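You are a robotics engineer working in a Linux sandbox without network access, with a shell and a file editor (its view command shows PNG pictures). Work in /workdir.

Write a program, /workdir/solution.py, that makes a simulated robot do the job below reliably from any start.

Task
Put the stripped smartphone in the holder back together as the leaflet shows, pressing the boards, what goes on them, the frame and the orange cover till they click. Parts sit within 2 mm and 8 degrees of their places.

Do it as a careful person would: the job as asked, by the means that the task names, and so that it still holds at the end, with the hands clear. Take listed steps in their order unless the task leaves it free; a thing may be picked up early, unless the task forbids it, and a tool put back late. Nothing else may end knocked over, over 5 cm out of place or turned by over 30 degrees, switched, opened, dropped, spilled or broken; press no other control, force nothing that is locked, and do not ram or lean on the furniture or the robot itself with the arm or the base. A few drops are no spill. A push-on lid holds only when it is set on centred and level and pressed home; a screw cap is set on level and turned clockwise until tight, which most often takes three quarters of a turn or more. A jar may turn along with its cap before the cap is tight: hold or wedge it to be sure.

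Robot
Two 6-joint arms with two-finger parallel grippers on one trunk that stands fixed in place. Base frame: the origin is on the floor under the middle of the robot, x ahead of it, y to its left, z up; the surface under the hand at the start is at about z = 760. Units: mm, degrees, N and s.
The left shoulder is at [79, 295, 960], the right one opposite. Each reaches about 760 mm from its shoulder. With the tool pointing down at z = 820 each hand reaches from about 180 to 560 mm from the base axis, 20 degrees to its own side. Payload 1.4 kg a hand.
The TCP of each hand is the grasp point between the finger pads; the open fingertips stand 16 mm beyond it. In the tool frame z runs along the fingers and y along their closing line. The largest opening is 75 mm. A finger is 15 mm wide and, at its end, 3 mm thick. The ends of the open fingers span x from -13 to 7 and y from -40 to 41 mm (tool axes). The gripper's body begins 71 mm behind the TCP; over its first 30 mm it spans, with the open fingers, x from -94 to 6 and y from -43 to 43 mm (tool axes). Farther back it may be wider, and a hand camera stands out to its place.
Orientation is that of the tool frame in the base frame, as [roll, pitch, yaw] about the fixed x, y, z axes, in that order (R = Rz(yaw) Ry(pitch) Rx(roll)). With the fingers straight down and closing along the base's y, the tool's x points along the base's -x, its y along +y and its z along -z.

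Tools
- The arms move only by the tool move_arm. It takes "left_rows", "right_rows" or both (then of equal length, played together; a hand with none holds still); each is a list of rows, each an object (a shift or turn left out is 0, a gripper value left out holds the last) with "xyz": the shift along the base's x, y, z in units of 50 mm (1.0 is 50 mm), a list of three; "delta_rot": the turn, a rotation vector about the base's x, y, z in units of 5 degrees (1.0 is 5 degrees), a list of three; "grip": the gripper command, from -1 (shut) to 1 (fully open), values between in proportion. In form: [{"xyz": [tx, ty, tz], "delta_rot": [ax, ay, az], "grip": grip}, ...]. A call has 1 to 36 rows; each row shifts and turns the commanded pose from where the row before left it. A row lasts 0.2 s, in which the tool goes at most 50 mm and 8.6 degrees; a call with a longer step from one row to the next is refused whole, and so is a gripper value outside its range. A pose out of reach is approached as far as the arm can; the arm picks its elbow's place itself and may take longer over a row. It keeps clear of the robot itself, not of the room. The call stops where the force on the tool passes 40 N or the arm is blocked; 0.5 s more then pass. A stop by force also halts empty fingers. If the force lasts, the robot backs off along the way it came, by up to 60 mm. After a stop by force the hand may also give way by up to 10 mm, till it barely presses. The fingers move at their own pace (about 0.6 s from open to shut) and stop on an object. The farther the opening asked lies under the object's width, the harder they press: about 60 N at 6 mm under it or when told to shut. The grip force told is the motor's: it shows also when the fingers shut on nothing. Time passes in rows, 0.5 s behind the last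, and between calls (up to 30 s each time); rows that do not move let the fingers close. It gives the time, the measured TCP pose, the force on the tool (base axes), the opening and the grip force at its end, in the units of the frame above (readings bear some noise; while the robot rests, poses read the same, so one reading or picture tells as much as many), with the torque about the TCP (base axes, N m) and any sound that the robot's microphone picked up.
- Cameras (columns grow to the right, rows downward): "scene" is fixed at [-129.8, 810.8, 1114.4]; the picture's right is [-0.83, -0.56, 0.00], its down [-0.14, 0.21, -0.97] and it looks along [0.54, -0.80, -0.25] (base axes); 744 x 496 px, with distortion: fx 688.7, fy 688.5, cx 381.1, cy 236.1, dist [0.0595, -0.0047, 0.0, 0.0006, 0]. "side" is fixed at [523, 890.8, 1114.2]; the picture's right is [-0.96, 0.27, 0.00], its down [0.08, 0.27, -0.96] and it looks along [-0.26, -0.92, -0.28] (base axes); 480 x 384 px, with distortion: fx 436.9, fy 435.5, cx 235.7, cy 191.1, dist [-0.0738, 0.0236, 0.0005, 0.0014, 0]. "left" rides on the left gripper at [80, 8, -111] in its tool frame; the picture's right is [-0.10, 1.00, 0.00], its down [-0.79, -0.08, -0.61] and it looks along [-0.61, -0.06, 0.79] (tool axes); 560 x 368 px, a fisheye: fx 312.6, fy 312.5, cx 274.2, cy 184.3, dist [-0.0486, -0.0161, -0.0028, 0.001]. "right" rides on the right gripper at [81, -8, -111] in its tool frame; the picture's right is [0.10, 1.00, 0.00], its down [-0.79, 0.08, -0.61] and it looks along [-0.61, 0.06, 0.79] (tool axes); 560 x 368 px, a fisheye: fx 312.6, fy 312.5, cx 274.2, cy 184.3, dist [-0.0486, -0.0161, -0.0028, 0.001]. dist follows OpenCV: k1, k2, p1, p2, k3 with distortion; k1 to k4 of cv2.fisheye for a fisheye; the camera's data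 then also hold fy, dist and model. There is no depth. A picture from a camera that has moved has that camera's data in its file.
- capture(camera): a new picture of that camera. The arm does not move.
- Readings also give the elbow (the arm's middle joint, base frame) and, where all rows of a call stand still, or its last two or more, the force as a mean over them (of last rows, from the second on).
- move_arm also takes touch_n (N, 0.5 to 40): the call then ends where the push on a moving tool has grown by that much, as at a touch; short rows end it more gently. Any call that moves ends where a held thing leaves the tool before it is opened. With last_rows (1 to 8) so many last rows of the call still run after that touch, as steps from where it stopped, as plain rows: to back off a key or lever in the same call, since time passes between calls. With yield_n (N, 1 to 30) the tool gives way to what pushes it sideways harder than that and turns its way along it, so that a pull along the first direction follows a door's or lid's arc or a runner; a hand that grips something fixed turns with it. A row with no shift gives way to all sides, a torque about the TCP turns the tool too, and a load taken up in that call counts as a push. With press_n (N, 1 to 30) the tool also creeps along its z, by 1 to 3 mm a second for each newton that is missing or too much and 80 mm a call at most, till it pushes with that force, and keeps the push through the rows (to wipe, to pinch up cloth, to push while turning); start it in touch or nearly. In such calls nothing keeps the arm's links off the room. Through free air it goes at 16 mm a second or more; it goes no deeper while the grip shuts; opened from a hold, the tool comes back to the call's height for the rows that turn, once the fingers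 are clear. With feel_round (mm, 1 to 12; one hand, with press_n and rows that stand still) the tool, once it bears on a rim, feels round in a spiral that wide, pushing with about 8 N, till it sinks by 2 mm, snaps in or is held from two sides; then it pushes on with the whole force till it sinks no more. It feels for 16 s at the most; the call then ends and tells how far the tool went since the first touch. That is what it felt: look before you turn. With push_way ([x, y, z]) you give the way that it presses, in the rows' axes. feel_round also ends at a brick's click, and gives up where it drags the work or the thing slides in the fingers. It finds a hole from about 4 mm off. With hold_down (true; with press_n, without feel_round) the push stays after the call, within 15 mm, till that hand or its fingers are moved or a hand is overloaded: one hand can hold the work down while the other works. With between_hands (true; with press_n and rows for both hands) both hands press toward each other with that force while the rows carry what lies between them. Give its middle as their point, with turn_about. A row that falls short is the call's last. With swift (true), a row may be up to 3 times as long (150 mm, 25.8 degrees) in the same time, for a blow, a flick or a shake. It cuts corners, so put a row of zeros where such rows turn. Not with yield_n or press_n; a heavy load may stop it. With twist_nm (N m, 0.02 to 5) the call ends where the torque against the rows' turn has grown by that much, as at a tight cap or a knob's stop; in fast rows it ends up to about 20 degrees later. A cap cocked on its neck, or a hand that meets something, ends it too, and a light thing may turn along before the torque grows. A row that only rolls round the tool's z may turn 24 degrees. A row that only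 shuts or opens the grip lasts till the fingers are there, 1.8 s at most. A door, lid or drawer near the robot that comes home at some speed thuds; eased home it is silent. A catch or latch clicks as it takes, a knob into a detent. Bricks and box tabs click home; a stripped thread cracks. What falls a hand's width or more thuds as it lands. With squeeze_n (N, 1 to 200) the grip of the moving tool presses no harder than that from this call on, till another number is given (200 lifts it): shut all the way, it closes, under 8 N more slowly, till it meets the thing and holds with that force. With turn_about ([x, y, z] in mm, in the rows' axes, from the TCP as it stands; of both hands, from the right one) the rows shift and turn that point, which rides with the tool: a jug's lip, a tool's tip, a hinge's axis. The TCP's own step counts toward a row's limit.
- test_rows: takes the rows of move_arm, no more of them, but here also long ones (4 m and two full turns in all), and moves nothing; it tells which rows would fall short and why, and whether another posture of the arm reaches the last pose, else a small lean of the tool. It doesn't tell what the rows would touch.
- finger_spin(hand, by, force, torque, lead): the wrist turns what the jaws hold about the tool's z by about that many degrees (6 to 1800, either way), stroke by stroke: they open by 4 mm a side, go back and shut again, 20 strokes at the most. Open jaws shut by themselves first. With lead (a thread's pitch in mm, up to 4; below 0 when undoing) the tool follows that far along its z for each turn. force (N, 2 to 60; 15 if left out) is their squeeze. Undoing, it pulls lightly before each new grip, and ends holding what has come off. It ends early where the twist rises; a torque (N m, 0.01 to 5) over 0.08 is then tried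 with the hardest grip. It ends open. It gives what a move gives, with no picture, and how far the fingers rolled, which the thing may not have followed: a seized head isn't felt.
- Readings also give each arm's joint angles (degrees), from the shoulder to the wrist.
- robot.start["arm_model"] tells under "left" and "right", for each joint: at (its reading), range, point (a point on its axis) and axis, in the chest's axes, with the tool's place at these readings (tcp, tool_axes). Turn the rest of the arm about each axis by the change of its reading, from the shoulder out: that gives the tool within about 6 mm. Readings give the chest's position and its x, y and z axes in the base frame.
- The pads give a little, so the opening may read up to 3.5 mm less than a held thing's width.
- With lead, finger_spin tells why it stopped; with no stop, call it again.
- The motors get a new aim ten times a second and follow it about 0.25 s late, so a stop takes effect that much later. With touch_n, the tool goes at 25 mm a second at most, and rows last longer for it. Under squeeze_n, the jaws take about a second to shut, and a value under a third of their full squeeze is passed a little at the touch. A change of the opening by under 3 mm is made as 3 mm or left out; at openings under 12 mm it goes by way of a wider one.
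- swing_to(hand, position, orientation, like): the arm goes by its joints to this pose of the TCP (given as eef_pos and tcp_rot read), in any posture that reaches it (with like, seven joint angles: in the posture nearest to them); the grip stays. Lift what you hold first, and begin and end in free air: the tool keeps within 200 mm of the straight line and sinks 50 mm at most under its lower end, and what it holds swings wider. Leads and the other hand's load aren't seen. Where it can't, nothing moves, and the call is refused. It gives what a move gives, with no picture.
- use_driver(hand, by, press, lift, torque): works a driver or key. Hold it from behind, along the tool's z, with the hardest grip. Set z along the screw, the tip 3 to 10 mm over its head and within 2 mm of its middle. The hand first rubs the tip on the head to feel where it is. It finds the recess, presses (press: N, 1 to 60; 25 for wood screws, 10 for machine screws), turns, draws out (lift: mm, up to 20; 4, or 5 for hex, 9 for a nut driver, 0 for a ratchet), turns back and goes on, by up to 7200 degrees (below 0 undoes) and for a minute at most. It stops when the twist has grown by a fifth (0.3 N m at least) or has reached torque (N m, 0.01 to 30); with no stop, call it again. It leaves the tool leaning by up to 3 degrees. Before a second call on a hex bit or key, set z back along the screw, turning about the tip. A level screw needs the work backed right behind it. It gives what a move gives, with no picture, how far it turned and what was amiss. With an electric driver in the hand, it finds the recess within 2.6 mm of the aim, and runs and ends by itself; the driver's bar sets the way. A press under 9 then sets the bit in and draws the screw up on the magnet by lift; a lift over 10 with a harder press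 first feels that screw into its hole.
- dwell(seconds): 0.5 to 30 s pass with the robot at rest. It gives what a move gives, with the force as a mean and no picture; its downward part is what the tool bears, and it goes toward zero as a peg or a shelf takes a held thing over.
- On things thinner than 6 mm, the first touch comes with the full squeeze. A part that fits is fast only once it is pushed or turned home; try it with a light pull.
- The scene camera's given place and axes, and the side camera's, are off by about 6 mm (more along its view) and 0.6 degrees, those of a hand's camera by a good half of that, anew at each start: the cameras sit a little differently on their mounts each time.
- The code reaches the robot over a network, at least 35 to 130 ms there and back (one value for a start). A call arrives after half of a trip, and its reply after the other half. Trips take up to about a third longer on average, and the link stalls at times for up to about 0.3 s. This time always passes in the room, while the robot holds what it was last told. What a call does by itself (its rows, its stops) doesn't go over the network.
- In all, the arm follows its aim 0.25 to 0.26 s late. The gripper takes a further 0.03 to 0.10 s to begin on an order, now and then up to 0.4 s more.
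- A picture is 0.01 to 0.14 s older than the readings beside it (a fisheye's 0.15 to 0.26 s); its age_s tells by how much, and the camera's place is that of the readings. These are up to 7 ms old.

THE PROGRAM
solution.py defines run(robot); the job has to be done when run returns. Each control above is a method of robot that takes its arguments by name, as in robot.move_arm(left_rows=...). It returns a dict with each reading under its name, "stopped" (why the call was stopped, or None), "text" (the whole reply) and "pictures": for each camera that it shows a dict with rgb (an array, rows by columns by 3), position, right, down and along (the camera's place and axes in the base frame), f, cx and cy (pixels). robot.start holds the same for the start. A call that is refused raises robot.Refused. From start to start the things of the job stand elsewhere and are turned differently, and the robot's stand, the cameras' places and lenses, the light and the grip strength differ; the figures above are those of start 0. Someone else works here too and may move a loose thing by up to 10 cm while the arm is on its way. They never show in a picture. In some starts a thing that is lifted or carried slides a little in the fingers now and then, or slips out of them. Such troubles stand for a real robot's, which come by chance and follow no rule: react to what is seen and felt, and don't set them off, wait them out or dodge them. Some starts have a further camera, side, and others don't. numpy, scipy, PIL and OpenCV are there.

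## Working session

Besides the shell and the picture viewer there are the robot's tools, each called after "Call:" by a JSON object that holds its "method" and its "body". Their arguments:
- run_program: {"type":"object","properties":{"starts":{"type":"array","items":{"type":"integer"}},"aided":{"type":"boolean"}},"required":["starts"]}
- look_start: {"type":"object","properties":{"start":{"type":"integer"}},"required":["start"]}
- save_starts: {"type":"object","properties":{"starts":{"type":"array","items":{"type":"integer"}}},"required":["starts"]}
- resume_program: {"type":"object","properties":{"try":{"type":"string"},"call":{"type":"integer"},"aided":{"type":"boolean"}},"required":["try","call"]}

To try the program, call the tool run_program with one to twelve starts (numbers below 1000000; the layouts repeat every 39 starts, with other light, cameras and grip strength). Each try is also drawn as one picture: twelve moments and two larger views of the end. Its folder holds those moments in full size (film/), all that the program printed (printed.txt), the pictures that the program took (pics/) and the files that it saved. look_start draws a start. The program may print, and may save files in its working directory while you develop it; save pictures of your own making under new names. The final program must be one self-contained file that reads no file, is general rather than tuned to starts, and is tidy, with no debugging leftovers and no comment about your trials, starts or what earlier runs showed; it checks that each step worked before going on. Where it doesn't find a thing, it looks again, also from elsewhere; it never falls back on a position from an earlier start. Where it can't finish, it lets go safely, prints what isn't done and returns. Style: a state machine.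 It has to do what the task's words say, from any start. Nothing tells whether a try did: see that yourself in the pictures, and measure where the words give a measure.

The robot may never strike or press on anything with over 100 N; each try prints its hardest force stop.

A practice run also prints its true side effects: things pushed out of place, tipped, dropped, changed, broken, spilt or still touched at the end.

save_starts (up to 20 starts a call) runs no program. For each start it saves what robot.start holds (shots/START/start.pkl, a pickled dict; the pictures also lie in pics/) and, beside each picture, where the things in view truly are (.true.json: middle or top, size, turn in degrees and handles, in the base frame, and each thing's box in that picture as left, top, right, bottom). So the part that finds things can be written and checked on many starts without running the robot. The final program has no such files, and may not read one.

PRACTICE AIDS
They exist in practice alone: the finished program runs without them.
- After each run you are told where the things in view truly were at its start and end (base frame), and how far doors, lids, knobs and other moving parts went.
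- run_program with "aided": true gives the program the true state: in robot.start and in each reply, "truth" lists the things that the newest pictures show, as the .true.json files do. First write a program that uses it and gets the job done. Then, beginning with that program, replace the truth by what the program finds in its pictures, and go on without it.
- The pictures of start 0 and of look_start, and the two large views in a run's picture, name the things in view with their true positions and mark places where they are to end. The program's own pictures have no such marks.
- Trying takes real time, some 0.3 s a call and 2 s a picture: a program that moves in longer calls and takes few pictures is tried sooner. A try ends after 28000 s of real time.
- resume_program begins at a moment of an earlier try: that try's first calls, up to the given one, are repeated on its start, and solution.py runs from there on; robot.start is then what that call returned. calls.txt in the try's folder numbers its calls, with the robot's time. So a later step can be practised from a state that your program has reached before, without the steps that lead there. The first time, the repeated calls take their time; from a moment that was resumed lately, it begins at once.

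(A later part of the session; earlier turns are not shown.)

Call:
{"method": "run_program", "body": {"starts": [3,11,12,14,15,18,19,20,38,24,26,29]}}

```text
start 3: the program ran to its end; ended at 598 s after 432 calls; force stops 0; side effects: none; picture: runs/026_start3/film.png
truly, at the start (base frame, mm): earpiece middle [434.0, 54.0, 769.0], turned 150.0 degrees; selfie camera middle [410.0, -225.0, 769.0], turned -22.0 degrees; headphone module middle [409.0, -20.0, 769.0], turned -90.0 degrees; vibration motor middle [622.0, -150.0, 769.0], turned 135.0 degrees; slim battery middle [419.0, -297.0, 769.0], turned 141.0 degrees; logic board middle [575.0, 75.0, 776.0], turned -90.0 degrees; charging board middle [590.0, -195.0, 776.0], turned -90.0 degrees; main camera middle [445.0, -19.0, 769.0], turned 13.0 degrees; wide camera middle [378.0, -221.0, 769.0], turned 84.0 degrees; shield can middle [410.0, 75.0, 775.0], turned -90.0 degrees; sim reader middle [410.0, -45.0, 775.0], turned -90.0 degrees; loudspeaker middle [363.0, -31.0, 766.0], turned 165.0 degrees; link strip middle [512.0, 124.0, 769.0], turned -173.0 degrees; connector clip middle [463.0, -135.0, 775.0], turned -90.0 degrees; mid frame middle [505.0, 199.0, 771.0], turned 177.0 degrees; rear cover middle [611.0, -311.0, 771.0], turned 41.0 degrees
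truly, at the end (base frame, mm): earpiece middle [560.0, 1.0, 788.0], turned -90.0 degrees; selfie camera middle [543.0, 0.0, 788.0], turned 180.0 degrees; headphone module middle [577.0, -2.0, 788.0], turned -90.0 degrees; vibration motor middle [622.0, -150.0, 769.0], turned 135.0 degrees; slim battery middle [419.0, -297.0, 769.0], turned 141.0 degrees; logic board middle [575.0, 75.0, 776.0], turned -90.0 degrees; charging board middle [590.0, -195.0, 776.0], turned -90.0 degrees; main camera middle [445.0, -19.0, 769.0], turned 13.0 degrees; wide camera middle [378.0, -221.0, 769.0], turned 84.0 degrees; shield can middle [410.0, 75.0, 775.0], turned -90.0 degrees; sim reader middle [412.0, -36.0, 773.0], turned -177.0 degrees; loudspeaker middle [361.0, -31.0, 766.0], turned 169.0 degrees; link strip middle [512.0, 124.0, 769.0], turned -173.0 degrees; connector clip middle [463.0, -135.0, 775.0], turned -90.0 degrees; mid frame middle [505.0, 199.0, 771.0], turned 177.0 degrees; rear cover middle [611.0, -311.0, 771.0], turned 41.0 degrees
Not done: vibration motor, charging board, logic board, sim reader, shield can, wide camera, main camera, loudspeaker, battery, link strip, connector clip, mid frame, rear cover

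start 11: the program ran to its end; ended at 586 s after 396 calls; force stops 0; side effects: none; picture: runs/026_start11/film.png
truly, at the start (base frame, mm): earpiece middle [411.0, 409.0, 769.0], turned 139.0 degrees; selfie camera middle [340.0, 33.0, 769.0], turned -54.0 degrees; headphone module middle [577.0, 64.0, 769.0], turned 12.0 degrees; vibration motor middle [426.0, 317.0, 769.0], turned -161.0 degrees; slim battery middle [474.0, -50.0, 769.0], turned 32.0 degrees; logic board middle [525.0, 275.0, 776.0], turned -90.0 degrees; charging board middle [540.0, 5.0, 776.0], turned -90.0 degrees; main camera middle [566.0, 343.0, 769.0], turned 132.0 degrees; wide camera middle [306.0, 351.0, 765.0], turned 120.0 degrees; shield can middle [360.0, 275.0, 775.0], turned -90.0 degrees; sim reader middle [360.0, 155.0, 775.0], turned -90.0 degrees; loudspeaker middle [329.0, 275.0, 769.0], turned 16.0 degrees; link strip middle [396.0, -110.0, 769.0], turned 51.0 degrees; connector clip middle [413.0, 65.0, 775.0], turned -90.0 degrees; mid frame middle [500.0, 385.0, 771.0], turned -90.0 degrees; rear cover middle [551.0, -176.0, 771.0], turned 79.0 degrees
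truly, at the end (base frame, mm): earpiece middle [411.0, 409.0, 769.0], turned 139.0 degrees; selfie camera middle [340.0, 33.0, 769.0], turned -53.0 degrees; headphone module middle [577.0, 64.0, 769.0], turned 12.0 degrees; vibration motor middle [426.0, 317.0, 769.0], turned -161.0 degrees; slim battery middle [474.0, -50.0, 769.0], turned 32.0 degrees; logic board middle [510.0, 171.0, 788.0], turned -89.0 degrees; charging board middle [540.0, 5.0, 776.0], turned -90.0 degrees; main camera middle [566.0, 343.0, 769.0], turned 132.0 degrees; wide camera middle [306.0, 351.0, 765.0], turned 120.0 degrees; shield can middle [498.0, 162.0, 789.0], turned -91.0 degrees; sim reader middle [523.0, 163.0, 789.0], turned -90.0 degrees; loudspeaker middle [329.0, 275.0, 769.0], turned 16.0 degrees; link strip middle [396.0, -110.0, 769.0], turned 51.0 degrees; connector clip middle [413.0, 65.0, 775.0], turned -90.0 degrees; mid frame middle [500.0, 385.0, 771.0], turned -90.0 degrees; rear cover middle [551.0, -176.0, 771.0], turned 79.0 degrees
Not done: headphone module, selfie camera, earpiece, vibration motor, charging board, wide camera, main camera, loudspeaker, battery, link strip, connector clip, mid frame, rear cover

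start 12: the program ran to its end; ended at 660 s after 530 calls; force stops 0; side effects: none; picture: runs/026_start12/film.png
truly, at the start (base frame, mm): earpiece middle [596.0, 167.0, 769.0], turned 163.0 degrees; selfie camera middle [357.0, -74.0, 763.0], turned 37.0 degrees; headphone module middle [425.0, 140.0, 769.0], turned -168.0 degrees; vibration motor middle [423.0, 8.0, 769.0], turned 10.0 degrees; slim battery middle [478.0, -232.0, 769.0], turned 115.0 degrees; logic board middle [575.0, 125.0, 776.0], turned -90.0 degrees; charging board middle [590.0, -145.0, 776.0], turned -90.0 degrees; main camera middle [558.0, 274.0, 769.0], turned 67.0 degrees; wide camera middle [527.0, 316.0, 769.0], turned 162.0 degrees; shield can middle [410.0, 125.0, 775.0], turned -90.0 degrees; sim reader middle [410.0, 5.0, 775.0], turned -90.0 degrees; loudspeaker middle [438.0, 39.0, 769.0], turned 148.0 degrees; link strip middle [375.0, -203.0, 766.0], turned 144.0 degrees; connector clip middle [463.0, -85.0, 775.0], turned -90.0 degrees; mid frame middle [465.0, 306.0, 771.0], turned 103.0 degrees; rear cover middle [587.0, -341.0, 771.0], turned 67.0 degrees
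truly, at the end (base frame, mm): earpiece middle [596.0, 167.0, 769.0], turned 163.0 degrees; selfie camera middle [357.0, -74.0, 763.0], turned 37.0 degrees; headphone module middle [425.0, 140.0, 769.0], turned -168.0 degrees; vibration motor middle [423.0, 8.0, 769.0], turned 10.0 degrees; slim battery middle [478.0, -232.0, 769.0], turned 115.0 degrees; logic board middle [514.0, 8.0, 790.0], turned -156.0 degrees; charging board middle [590.0, -145.0, 776.0], turned -90.0 degrees; main camera middle [558.0, 274.0, 769.0], turned 67.0 degrees; wide camera middle [389.0, -33.0, 769.0], turned -150.0 degrees; shield can middle [502.0, 15.0, 788.0], turned -156.0 degrees; sim reader middle [512.0, -8.0, 790.0], turned -158.0 degrees; loudspeaker middle [438.0, 39.0, 769.0], turned 148.0 degrees; link strip middle [375.0, -203.0, 766.0], turned 144.0 degrees; connector clip middle [463.0, -85.0, 775.0], turned -90.0 degrees; mid frame middle [465.0, 306.0, 771.0], turned 103.0 degrees; rear cover middle [587.0, -342.0, 771.0], turned 67.0 degrees
Not done: headphone module, selfie camera, earpiece, vibration motor, charging board, wide camera, main camera, loudspeaker, battery, link strip, connector clip, mid frame, rear cover

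start 14: the program ran to its end; ended at 251 s after 149 calls; force stops 0; side effects: none; picture: runs/026_start14/film.png
truly, at the start (base frame, mm): earpiece middle [229.0, -179.0, 769.0], turned 104.0 degrees; selfie camera middle [216.0, 107.0, 766.0], turned 55.0 degrees; headphone module middle [274.0, -193.0, 769.0], turned 90.0 degrees; vibration motor middle [335.0, -34.0, 769.0], turned -23.0 degrees; slim battery middle [299.0, -255.0, 769.0], turned -132.0 degrees; logic board middle [425.0, 75.0, 776.0], turned -90.0 degrees; charging board middle [440.0, -195.0, 776.0], turned -90.0 degrees; main camera middle [231.0, 30.0, 769.0], turned -140.0 degrees; wide camera middle [474.0, -49.0, 769.0], turned 40.0 degrees; shield can middle [260.0, 75.0, 775.0], turned -90.0 degrees; sim reader middle [260.0, -45.0, 775.0], turned -90.0 degrees; loudspeaker middle [461.0, 74.0, 769.0], turned 28.0 degrees; link strip middle [238.0, -66.0, 769.0], turned 102.0 degrees; connector clip middle [313.0, -135.0, 775.0], turned -90.0 degrees; mid frame middle [354.0, 247.0, 771.0], turned -17.0 degrees; rear cover middle [329.0, -375.0, 771.0], turned -14.0 degrees
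truly, at the end (base frame, mm): earpiece middle [229.0, -179.0, 769.0], turned 104.0 degrees; selfie camera middle [216.0, 107.0, 766.0], turned 54.0 degrees; headphone module middle [427.0, -2.0, 788.0], turned -89.0 degrees; vibration motor middle [335.0, -34.0, 769.0], turned -23.0 degrees; slim battery middle [299.0, -255.0, 769.0], turned -132.0 degrees; logic board middle [425.0, 75.0, 776.0], turned -90.0 degrees; charging board middle [440.0, -195.0, 776.0], turned -90.0 degrees; main camera middle [231.0, 30.0, 769.0], turned -140.0 degrees; wide camera middle [474.0, -49.0, 769.0], turned 40.0 degrees; shield can middle [260.0, 75.0, 775.0], turned -90.0 degrees; sim reader middle [260.0, -45.0, 775.0], turned -90.0 degrees; loudspeaker middle [461.0, 74.0, 769.0], turned 28.0 degrees; link strip middle [238.0, -66.0, 769.0], turned 103.0 degrees; connector clip middle [313.0, -135.0, 775.0], turned -90.0 degrees; mid frame middle [354.0, 247.0, 771.0], turned -17.0 degrees; rear cover middle [329.0, -375.0, 771.0], turned -14.0 degrees
Not done: selfie camera, earpiece, vibration motor, charging board, logic board, sim reader, shield can, wide camera, main camera, loudspeaker, battery, link strip, connector clip, mid frame, rear cover

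start 15: the program ran to its end; ended at 442 s after 297 calls; force stops 0; side effects: none; picture: runs/026_start15/film.png
truly, at the start (base frame, mm): earpiece middle [371.0, -122.0, 769.0], turned 175.0 degrees; selfie camera middle [313.0, -21.0, 769.0], turned 154.0 degrees; headphone module middle [222.0, 147.0, 769.0], turned -40.0 degrees; vibration motor middle [217.0, -138.0, 765.0], turned 89.0 degrees; slim battery middle [307.0, 170.0, 769.0], turned 94.0 degrees; logic board middle [425.0, 175.0, 776.0], turned -90.0 degrees; charging board middle [440.0, -95.0, 776.0], turned -90.0 degrees; main camera middle [429.0, 383.0, 763.0], turned 137.0 degrees; wide camera middle [406.0, -124.0, 769.0], turned 150.0 degrees; shield can middle [260.0, 175.0, 775.0], turned -90.0 degrees; sim reader middle [260.0, 55.0, 775.0], turned -90.0 degrees; loudspeaker middle [403.0, 150.0, 769.0], turned 177.0 degrees; link strip middle [232.0, 52.0, 766.0], turned 134.0 degrees; connector clip middle [313.0, -35.0, 775.0], turned -90.0 degrees; mid frame middle [352.0, 273.0, 771.0], turned -170.0 degrees; rear cover middle [380.0, -236.0, 771.0], turned 6.0 degrees
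truly, at the end (base frame, mm): earpiece middle [411.0, 101.0, 788.0], turned -91.0 degrees; selfie camera middle [394.0, 100.0, 788.0], turned 0.0 degrees; headphone module middle [428.0, 98.0, 788.0], turned -91.0 degrees; vibration motor middle [217.0, -138.0, 765.0], turned 89.0 degrees; slim battery middle [307.0, 170.0, 769.0], turned 94.0 degrees; logic board middle [425.0, 175.0, 776.0], turned -90.0 degrees; charging board middle [440.0, -95.0, 776.0], turned -90.0 degrees; main camera middle [429.0, 383.0, 763.0], turned 137.0 degrees; wide camera middle [406.0, -124.0, 769.0], turned 150.0 degrees; shield can middle [260.0, 175.0, 775.0], turned -90.0 degrees; sim reader middle [260.0, 55.0, 775.0], turned -90.0 degrees; loudspeaker middle [403.0, 150.0, 769.0], turned 177.0 degrees; link strip middle [232.0, 52.0, 766.0], turned 134.0 degrees; connector clip middle [313.0, -35.0, 775.0], turned -90.0 degrees; mid frame middle [352.0, 273.0, 771.0], turned -170.0 degrees; rear cover middle [380.0, -236.0, 771.0], turned 6.0 degrees
Not done: vibration motor, charging board, logic board, sim reader, shield can, wide camera, main camera, loudspeaker, battery, link strip, connector clip, mid frame, rear cover

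start 18: the program ran to its end; ended at 595 s after 392 calls; force stops 0; side effects: none; picture: runs/026_start18/film.png
truly, at the start (base frame, mm): earpiece middle [371.0, 33.0, 769.0], turned 65.0 degrees; selfie camera middle [496.0, -86.0, 769.0], turned -91.0 degrees; headphone module middle [451.0, 204.0, 769.0], turned -120.0 degrees; vibration motor middle [643.0, -241.0, 765.0], turned 89.0 degrees; slim battery middle [409.0, -183.0, 769.0], turned -161.0 degrees; logic board middle [575.0, 125.0, 776.0], turned -90.0 degrees; charging board middle [590.0, -145.0, 776.0], turned -90.0 degrees; main camera middle [435.0, 158.0, 769.0], turned -45.0 degrees; wide camera middle [606.0, 259.0, 769.0], turned 114.0 degrees; shield can middle [410.0, 125.0, 775.0], turned -90.0 degrees; sim reader middle [410.0, 5.0, 775.0], turned -90.0 degrees; loudspeaker middle [533.0, 185.0, 769.0], turned -97.0 degrees; link strip middle [558.0, -182.0, 769.0], turned 48.0 degrees; connector clip middle [463.0, -85.0, 775.0], turned -90.0 degrees; mid frame middle [506.0, 312.0, 771.0], turned 12.0 degrees; rear cover middle [501.0, -326.0, 771.0], turned -69.0 degrees
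truly, at the end (base frame, mm): earpiece middle [560.0, 51.0, 788.0], turned -90.0 degrees; selfie camera middle [544.0, 49.0, 788.0], turned 180.0 degrees; headphone module middle [577.0, 48.0, 788.0], turned -90.0 degrees; vibration motor middle [643.0, -240.0, 765.0], turned 90.0 degrees; slim battery middle [409.0, -183.0, 769.0], turned -161.0 degrees; logic board middle [409.0, -51.0, 769.0], turned 30.0 degrees; charging board middle [590.0, -145.0, 776.0], turned -90.0 degrees; main camera middle [435.0, 158.0, 769.0], turned -45.0 degrees; wide camera middle [606.0, 259.0, 769.0], turned 114.0 degrees; shield can middle [410.0, 125.0, 775.0], turned -90.0 degrees; sim reader middle [410.0, 5.0, 775.0], turned -90.0 degrees; loudspeaker middle [533.0, 185.0, 769.0], turned -97.0 degrees; link strip middle [558.0, -182.0, 769.0], turned 48.0 degrees; connector clip middle [463.0, -85.0, 775.0], turned -90.0 degrees; mid frame middle [506.0, 312.0, 771.0], turned 12.0 degrees; rear cover middle [501.0, -326.0, 771.0], turned -69.0 degrees
Not done: vibration motor, charging board, logic board, sim reader, shield can, wide camera, main camera, loudspeaker, battery, link strip, connector clip, mid frame, rear cover

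start 19: the program ran to its end; ended at 672 s after 545 calls; force stops 0; side effects: none; picture: runs/026_start19/film.png
truly, at the start (base frame, mm): earpiece middle [470.0, -173.0, 769.0], turned 53.0 degrees; selfie camera middle [386.0, 278.0, 769.0], turned 25.0 degrees; headphone module middle [405.0, 196.0, 769.0], turned 158.0 degrees; vibration motor middle [431.0, 305.0, 769.0], turned -6.0 degrees; slim battery middle [629.0, -178.0, 769.0], turned 97.0 degrees; logic board middle [575.0, 175.0, 776.0], turned -90.0 degrees; charging board middle [590.0, -95.0, 776.0], turned -90.0 degrees; main camera middle [393.0, -23.0, 769.0], turned 94.0 degrees; wide camera middle [623.0, 126.0, 769.0], turned 28.0 degrees; shield can middle [410.0, 175.0, 775.0], turned -90.0 degrees; sim reader middle [410.0, 55.0, 775.0], turned -90.0 degrees; loudspeaker middle [485.0, -36.0, 769.0], turned 113.0 degrees; link strip middle [441.0, 108.0, 769.0], turned 152.0 degrees; connector clip middle [463.0, -35.0, 775.0], turned -90.0 degrees; mid frame middle [573.0, 334.0, 771.0], turned -73.0 degrees; rear cover middle [588.0, -276.0, 770.0], turned -177.0 degrees
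truly, at the end (base frame, mm): earpiece middle [470.0, -173.0, 769.0], turned 53.0 degrees; selfie camera middle [386.0, 278.0, 769.0], turned 25.0 degrees; headphone module middle [405.0, 196.0, 769.0], turned 158.0 degrees; vibration motor middle [431.0, 305.0, 769.0], turned -6.0 degrees; slim battery middle [629.0, -178.0, 769.0], turned 97.0 degrees; logic board middle [559.0, 71.0, 788.0], turned -91.0 degrees; charging board middle [590.0, -95.0, 776.0], turned -90.0 degrees; main camera middle [393.0, -23.0, 769.0], turned 94.0 degrees; wide camera middle [388.0, 21.0, 769.0], turned 90.0 degrees; shield can middle [548.0, 63.0, 789.0], turned -94.0 degrees; sim reader middle [573.0, 62.0, 790.0], turned -100.0 degrees; loudspeaker middle [485.0, -36.0, 769.0], turned 113.0 degrees; link strip middle [441.0, 108.0, 769.0], turned 152.0 degrees; connector clip middle [463.0, -35.0, 775.0], turned -90.0 degrees; mid frame middle [573.0, 334.0, 771.0], turned -73.0 degrees; rear cover middle [588.0, -277.0, 770.0], turned -177.0 degrees
Not done: headphone module, selfie camera, earpiece, vibration motor, charging board, wide camera, main camera, loudspeaker, battery, link strip, connector clip, mid frame, rear cover

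start 20: the program ran to its end; ended at 494 s after 356 calls; force stops 0; side effects: none; picture: runs/026_start20/film.png
truly, at the start (base frame, mm): earpiece middle [506.0, -106.0, 769.0], turned -136.0 degrees; selfie camera middle [310.0, -65.0, 763.0], turned 84.0 degrees; headphone module middle [401.0, 269.0, 769.0], turned -49.0 degrees; vibration motor middle [360.0, -170.0, 769.0], turned 84.0 degrees; slim battery middle [416.0, -145.0, 769.0], turned -110.0 degrees; logic board middle [525.0, 175.0, 776.0], turned -90.0 degrees; charging board middle [540.0, -95.0, 776.0], turned -90.0 degrees; main camera middle [365.0, 119.0, 769.0], turned 89.0 degrees; wide camera middle [395.0, -11.0, 769.0], turned -123.0 degrees; shield can middle [360.0, 175.0, 775.0], turned -90.0 degrees; sim reader middle [360.0, 55.0, 775.0], turned -90.0 degrees; loudspeaker middle [462.0, -294.0, 767.0], turned 155.0 degrees; link strip middle [329.0, 15.0, 766.0], turned -141.0 degrees; connector clip middle [413.0, -35.0, 775.0], turned -90.0 degrees; mid frame middle [517.0, 359.0, 771.0], turned 63.0 degrees; rear cover middle [553.0, -271.0, 771.0], turned -93.0 degrees
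truly, at the end (base frame, mm): earpiece middle [506.0, -106.0, 769.0], turned -136.0 degrees; selfie camera middle [310.0, -65.0, 763.0], turned 84.0 degrees; headphone module middle [401.0, 269.0, 769.0], turned -49.0 degrees; vibration motor middle [360.0, -170.0, 769.0], turned 85.0 degrees; slim battery middle [416.0, -145.0, 769.0], turned -110.0 degrees; logic board middle [510.0, 71.0, 788.0], turned -90.0 degrees; charging board middle [540.0, -95.0, 776.0], turned -90.0 degrees; main camera middle [365.0, 119.0, 769.0], turned 89.0 degrees; wide camera middle [395.0, -11.0, 769.0], turned -123.0 degrees; shield can middle [495.0, 61.0, 790.0], turned -102.0 degrees; sim reader middle [523.0, 63.0, 789.0], turned -89.0 degrees; loudspeaker middle [461.0, -295.0, 767.0], turned 156.0 degrees; link strip middle [329.0, 15.0, 766.0], turned -141.0 degrees; connector clip middle [413.0, -35.0, 775.0], turned -90.0 degrees; mid frame middle [439.0, 199.0, 771.0], turned 60.0 degrees; rear cover middle [553.0, -271.0, 771.0], turned -93.0 degrees
Not done: headphone module, selfie camera, earpiece, vibration motor, charging board, shield can, wide camera, main camera, loudspeaker, battery, link strip, connector clip, mid frame, rear cover

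start 38: the program ran to its end; ended at 348 s after 206 calls; force stops 0; side effects: none; picture: runs/026_start38/film.png
truly, at the start (base frame, mm): earpiece middle [302.0, -155.0, 763.0], turned -24.0 degrees; selfie camera middle [579.0, 97.0, 769.0], turned 53.0 degrees; headphone module middle [364.0, 154.0, 769.0], turned 172.0 degrees; vibration motor middle [365.0, 67.0, 769.0], turned -13.0 degrees; slim battery middle [344.0, -93.0, 769.0], turned 14.0 degrees; logic board middle [525.0, 125.0, 776.0], turned -90.0 degrees; charging board middle [540.0, -145.0, 776.0], turned -90.0 degrees; main camera middle [442.0, -30.0, 769.0], turned 136.0 degrees; wide camera middle [347.0, -141.0, 769.0], turned -69.0 degrees; shield can middle [360.0, 125.0, 775.0], turned -90.0 degrees; sim reader middle [360.0, 5.0, 775.0], turned -90.0 degrees; loudspeaker middle [543.0, -333.0, 769.0], turned -18.0 degrees; link strip middle [408.0, 97.0, 769.0], turned 70.0 degrees; connector clip middle [413.0, -85.0, 775.0], turned -90.0 degrees; mid frame middle [445.0, 281.0, 771.0], turned -176.0 degrees; rear cover middle [415.0, -276.0, 771.0], turned 111.0 degrees
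truly, at the end (base frame, mm): earpiece middle [302.0, -155.0, 763.0], turned -24.0 degrees; selfie camera middle [492.0, 50.0, 788.0], turned 0.0 degrees; headphone module middle [526.0, 48.0, 788.0], turned -90.0 degrees; vibration motor middle [365.0, 67.0, 769.0], turned -13.0 degrees; slim battery middle [344.0, -93.0, 769.0], turned 14.0 degrees; logic board middle [398.0, -10.0, 769.0], turned 30.0 degrees; charging board middle [342.0, -28.0, 769.0], turned 0.0 degrees; main camera middle [442.0, -30.0, 769.0], turned 136.0 degrees; wide camera middle [347.0, -141.0, 769.0], turned -69.0 degrees; shield can middle [360.0, 125.0, 775.0], turned -90.0 degrees; sim reader middle [360.0, 5.0, 775.0], turned -90.0 degrees; loudspeaker middle [543.0, -333.0, 769.0], turned -18.0 degrees; link strip middle [408.0, 97.0, 769.0], turned 70.0 degrees; connector clip middle [413.0, -85.0, 775.0], turned -90.0 degrees; mid frame middle [445.0, 281.0, 771.0], turned -176.0 degrees; rear cover middle [415.0, -276.0, 771.0], turned 111.0 degrees
Not done: earpiece, vibration motor, charging board, logic board, sim reader, shield can, wide camera, main camera, loudspeaker, battery, link strip, connector clip, mid frame, rear cover

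start 24: the program ran to its end; ended at 502 s after 310 calls; force stops 0; side effects: none; picture: runs/026_start24/film.png
truly, at the start (base frame, mm): earpiece middle [390.0, -19.0, 769.0], turned -173.0 degrees; selfie camera middle [527.0, 168.0, 769.0], turned 52.0 degrees; headphone module middle [466.0, 431.0, 764.0], turned 19.0 degrees; vibration motor middle [505.0, 226.0, 769.0], turned -178.0 degrees; slim battery middle [363.0, -153.0, 769.0], turned 23.0 degrees; logic board middle [475.0, 225.0, 776.0], turned -90.0 degrees; charging board middle [490.0, -45.0, 776.0], turned -90.0 degrees; main camera middle [260.0, -32.0, 763.0], turned 169.0 degrees; wide camera middle [306.0, -48.0, 769.0], turned 99.0 degrees; shield can middle [310.0, 225.0, 775.0], turned -90.0 degrees; sim reader middle [310.0, 105.0, 775.0], turned -90.0 degrees; loudspeaker middle [278.0, 72.0, 769.0], turned 127.0 degrees; link strip middle [330.0, 228.0, 769.0], turned 141.0 degrees; connector clip middle [363.0, 15.0, 775.0], turned -90.0 degrees; mid frame middle [344.0, 378.0, 771.0], turned -61.0 degrees; rear cover middle [467.0, -157.0, 771.0], turned -90.0 degrees
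truly, at the end (base frame, mm): earpiece middle [461.0, 151.0, 788.0], turned -90.0 degrees; selfie camera middle [444.0, 150.0, 788.0], turned -90.0 degrees; headphone module middle [478.0, 148.0, 788.0], turned -90.0 degrees; vibration motor middle [505.0, 226.0, 769.0], turned -178.0 degrees; slim battery middle [363.0, -153.0, 769.0], turned 23.0 degrees; logic board middle [475.0, 225.0, 776.0], turned -90.0 degrees; charging board middle [490.0, -45.0, 776.0], turned -90.0 degrees; main camera middle [260.0, -32.0, 763.0], turned 169.0 degrees; wide camera middle [306.0, -48.0, 769.0], turned 99.0 degrees; shield can middle [310.0, 225.0, 775.0], turned -90.0 degrees; sim reader middle [310.0, 105.0, 775.0], turned -90.0 degrees; loudspeaker middle [278.0, 72.0, 769.0], turned 127.0 degrees; link strip middle [330.0, 228.0, 769.0], turned 141.0 degrees; connector clip middle [363.0, 15.0, 775.0], turned -90.0 degrees; mid frame middle [344.0, 378.0, 771.0], turned -61.0 degrees; rear cover middle [467.0, -157.0, 771.0], turned -90.0 degrees
Not done: vibration motor, charging board, logic board, sim reader, shield can, wide camera, main camera, loudspeaker, battery, link strip, connector clip, mid frame, rear cover

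start 26: the program ran to its end; ended at 633 s after 489 calls; force stops 0; side effects: none; picture: runs/026_start26/film.png
truly, at the start (base frame, mm): earpiece middle [373.0, -180.0, 769.0], turned 175.0 degrees; selfie camera middle [262.0, -19.0, 763.0], turned 105.0 degrees; headphone module middle [280.0, 249.0, 769.0], turned -104.0 degrees; vibration motor middle [258.0, 166.0, 763.0], turned -109.0 degrees; slim battery middle [325.0, -134.0, 769.0], turned -167.0 degrees; logic board middle [475.0, 225.0, 776.0], turned -90.0 degrees; charging board middle [490.0, -45.0, 776.0], turned -90.0 degrees; main camera middle [400.0, 428.0, 766.0], turned -18.0 degrees; wide camera middle [389.0, -43.0, 769.0], turned 137.0 degrees; shield can middle [310.0, 225.0, 775.0], turned -90.0 degrees; sim reader middle [310.0, 105.0, 775.0], turned -90.0 degrees; loudspeaker middle [330.0, 197.0, 769.0], turned 135.0 degrees; link strip middle [340.0, 312.0, 769.0], turned -145.0 degrees; connector clip middle [363.0, 15.0, 775.0], turned -90.0 degrees; mid frame middle [473.0, 360.0, 771.0], turned -99.0 degrees; rear cover middle [473.0, -156.0, 771.0], turned 146.0 degrees
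truly, at the end (base frame, mm): earpiece middle [373.0, -180.0, 769.0], turned 175.0 degrees; selfie camera middle [262.0, -19.0, 763.0], turned 105.0 degrees; headphone module middle [280.0, 249.0, 769.0], turned -104.0 degrees; vibration motor middle [258.0, 166.0, 763.0], turned -109.0 degrees; slim battery middle [325.0, -134.0, 769.0], turned -167.0 degrees; logic board middle [460.0, 120.0, 788.0], turned -89.0 degrees; charging board middle [490.0, -45.0, 776.0], turned -90.0 degrees; main camera middle [400.0, 428.0, 766.0], turned -18.0 degrees; wide camera middle [472.0, 131.0, 790.0], turned -90.0 degrees; shield can middle [448.0, 112.0, 789.0], turned -86.0 degrees; sim reader middle [473.0, 113.0, 789.0], turned -89.0 degrees; loudspeaker middle [330.0, 197.0, 769.0], turned 135.0 degrees; link strip middle [340.0, 312.0, 769.0], turned -145.0 degrees; connector clip middle [363.0, 15.0, 775.0], turned -90.0 degrees; mid frame middle [473.0, 360.0, 771.0], turned -99.0 degrees; rear cover middle [473.0, -156.0, 771.0], turned 146.0 degrees
Not done: headphone module, selfie camera, earpiece, vibration motor, charging board, main camera, loudspeaker, battery, link strip, connector clip, mid frame, rear cover

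start 29: the program ran to its end; ended at 613 s after 417 calls; force stops 0; side effects: none; picture: runs/026_start29/film.png
truly, at the start (base frame, mm): earpiece middle [571.0, -122.0, 769.0], turned 26.0 degrees; selfie camera middle [321.0, 265.0, 769.0], turned 49.0 degrees; headphone module middle [325.0, -5.0, 769.0], turned -67.0 degrees; vibration motor middle [405.0, 331.0, 769.0], turned 87.0 degrees; slim battery middle [369.0, -138.0, 769.0], turned 153.0 degrees; logic board middle [525.0, 175.0, 776.0], turned -90.0 degrees; charging board middle [540.0, -95.0, 776.0], turned -90.0 degrees; main camera middle [362.0, 293.0, 769.0], turned -115.0 degrees; wide camera middle [309.0, 86.0, 765.0], turned -7.0 degrees; shield can middle [360.0, 175.0, 775.0], turned -90.0 degrees; sim reader middle [360.0, 55.0, 775.0], turned -90.0 degrees; loudspeaker middle [389.0, 127.0, 769.0], turned -84.0 degrees; link strip middle [391.0, -218.0, 769.0], turned 56.0 degrees; connector clip middle [413.0, -35.0, 775.0], turned -90.0 degrees; mid frame middle [498.0, 376.0, 771.0], turned -15.0 degrees; rear cover middle [529.0, -289.0, 771.0], turned 116.0 degrees
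truly, at the end (base frame, mm): earpiece middle [571.0, -122.0, 769.0], turned 26.0 degrees; selfie camera middle [321.0, 265.0, 769.0], turned 49.0 degrees; headphone module middle [325.0, -5.0, 769.0], turned -67.0 degrees; vibration motor middle [405.0, 331.0, 769.0], turned 87.0 degrees; slim battery middle [369.0, -138.0, 769.0], turned 153.0 degrees; logic board middle [510.0, 71.0, 788.0], turned -90.0 degrees; charging board middle [359.0, 1.0, 769.0], turned 0.0 degrees; main camera middle [362.0, 293.0, 769.0], turned -115.0 degrees; wide camera middle [309.0, 86.0, 765.0], turned -7.0 degrees; shield can middle [499.0, 63.0, 790.0], turned -90.0 degrees; sim reader middle [523.0, 63.0, 789.0], turned -90.0 degrees; loudspeaker middle [389.0, 127.0, 769.0], turned -84.0 degrees; link strip middle [391.0, -218.0, 769.0], turned 56.0 degrees; connector clip middle [413.0, -35.0, 775.0], turned -90.0 degrees; mid frame middle [498.0, 376.0, 771.0], turned -15.0 degrees; rear cover middle [529.0, -289.0, 771.0], turned 116.0 degrees
Not done: headphone module, selfie camera, earpiece, vibration motor, charging board, wide camera, main camera, loudspeaker, battery, link strip, connector clip, mid frame, rear cover
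```

```bash
cd /workdir; ls dev dev/src; wc -l dev/src/*
```

```text
dev:
__pycache__
aid.py
an14.py
an14b.py
an16.py
ba.pkl
ba.py
cal.py
cam.py
close.py
col.py
devrun.py
dyn.py
dyn2.py
ed.py
edge.py
exp1.py
exp2.py
fba.py
fuse.py
fv.py
gba.pkl
gba.py
gba2.py
guard.py
kin.py
leaf.py
lg
mont.py
ortho.py
over.py
pba.py
pba_battery.pkl
pba_charging.pkl
pba_clip.pkl
pba_cover.pkl
pba_earpiece.pkl
pba_frame.pkl
pba_headphone.pkl
pba_logic.pkl
pba_loud.pkl
pba_main.pkl
pba_motor.pkl
pba_selfie.pkl
pba_shield.pkl
pba_sim.pkl
pba_strip.pkl
pba_wide.pkl
plot.py
pre.py
reach.py
s16_32.pkl
s16_9.pkl
src
src_021
src_025
stops.py
t1.py
t_find.py
t_mat.py
t_plan.py
t_seat.py
t_stock.py
truth.py
tv.py
views.pkl
xl.py
zoom.py

dev/src:
10_geometry.py
20_shapes.py
25_parts.py
30_view.py
35_find.py
40_arm.py
50_grasp.py
60_plan.py
70_job.py
   104 dev/src/10_geometry.py
   106 dev/src/20_shapes.py
   227 dev/src/25_parts.py
   203 dev/src/30_view.py
   254 dev/src/35_find.py
   404 dev/src/40_arm.py
   107 dev/src/50_grasp.py
   254 dev/src/60_plan.py
   469 dev/src/70_job.py
  2128 total
```

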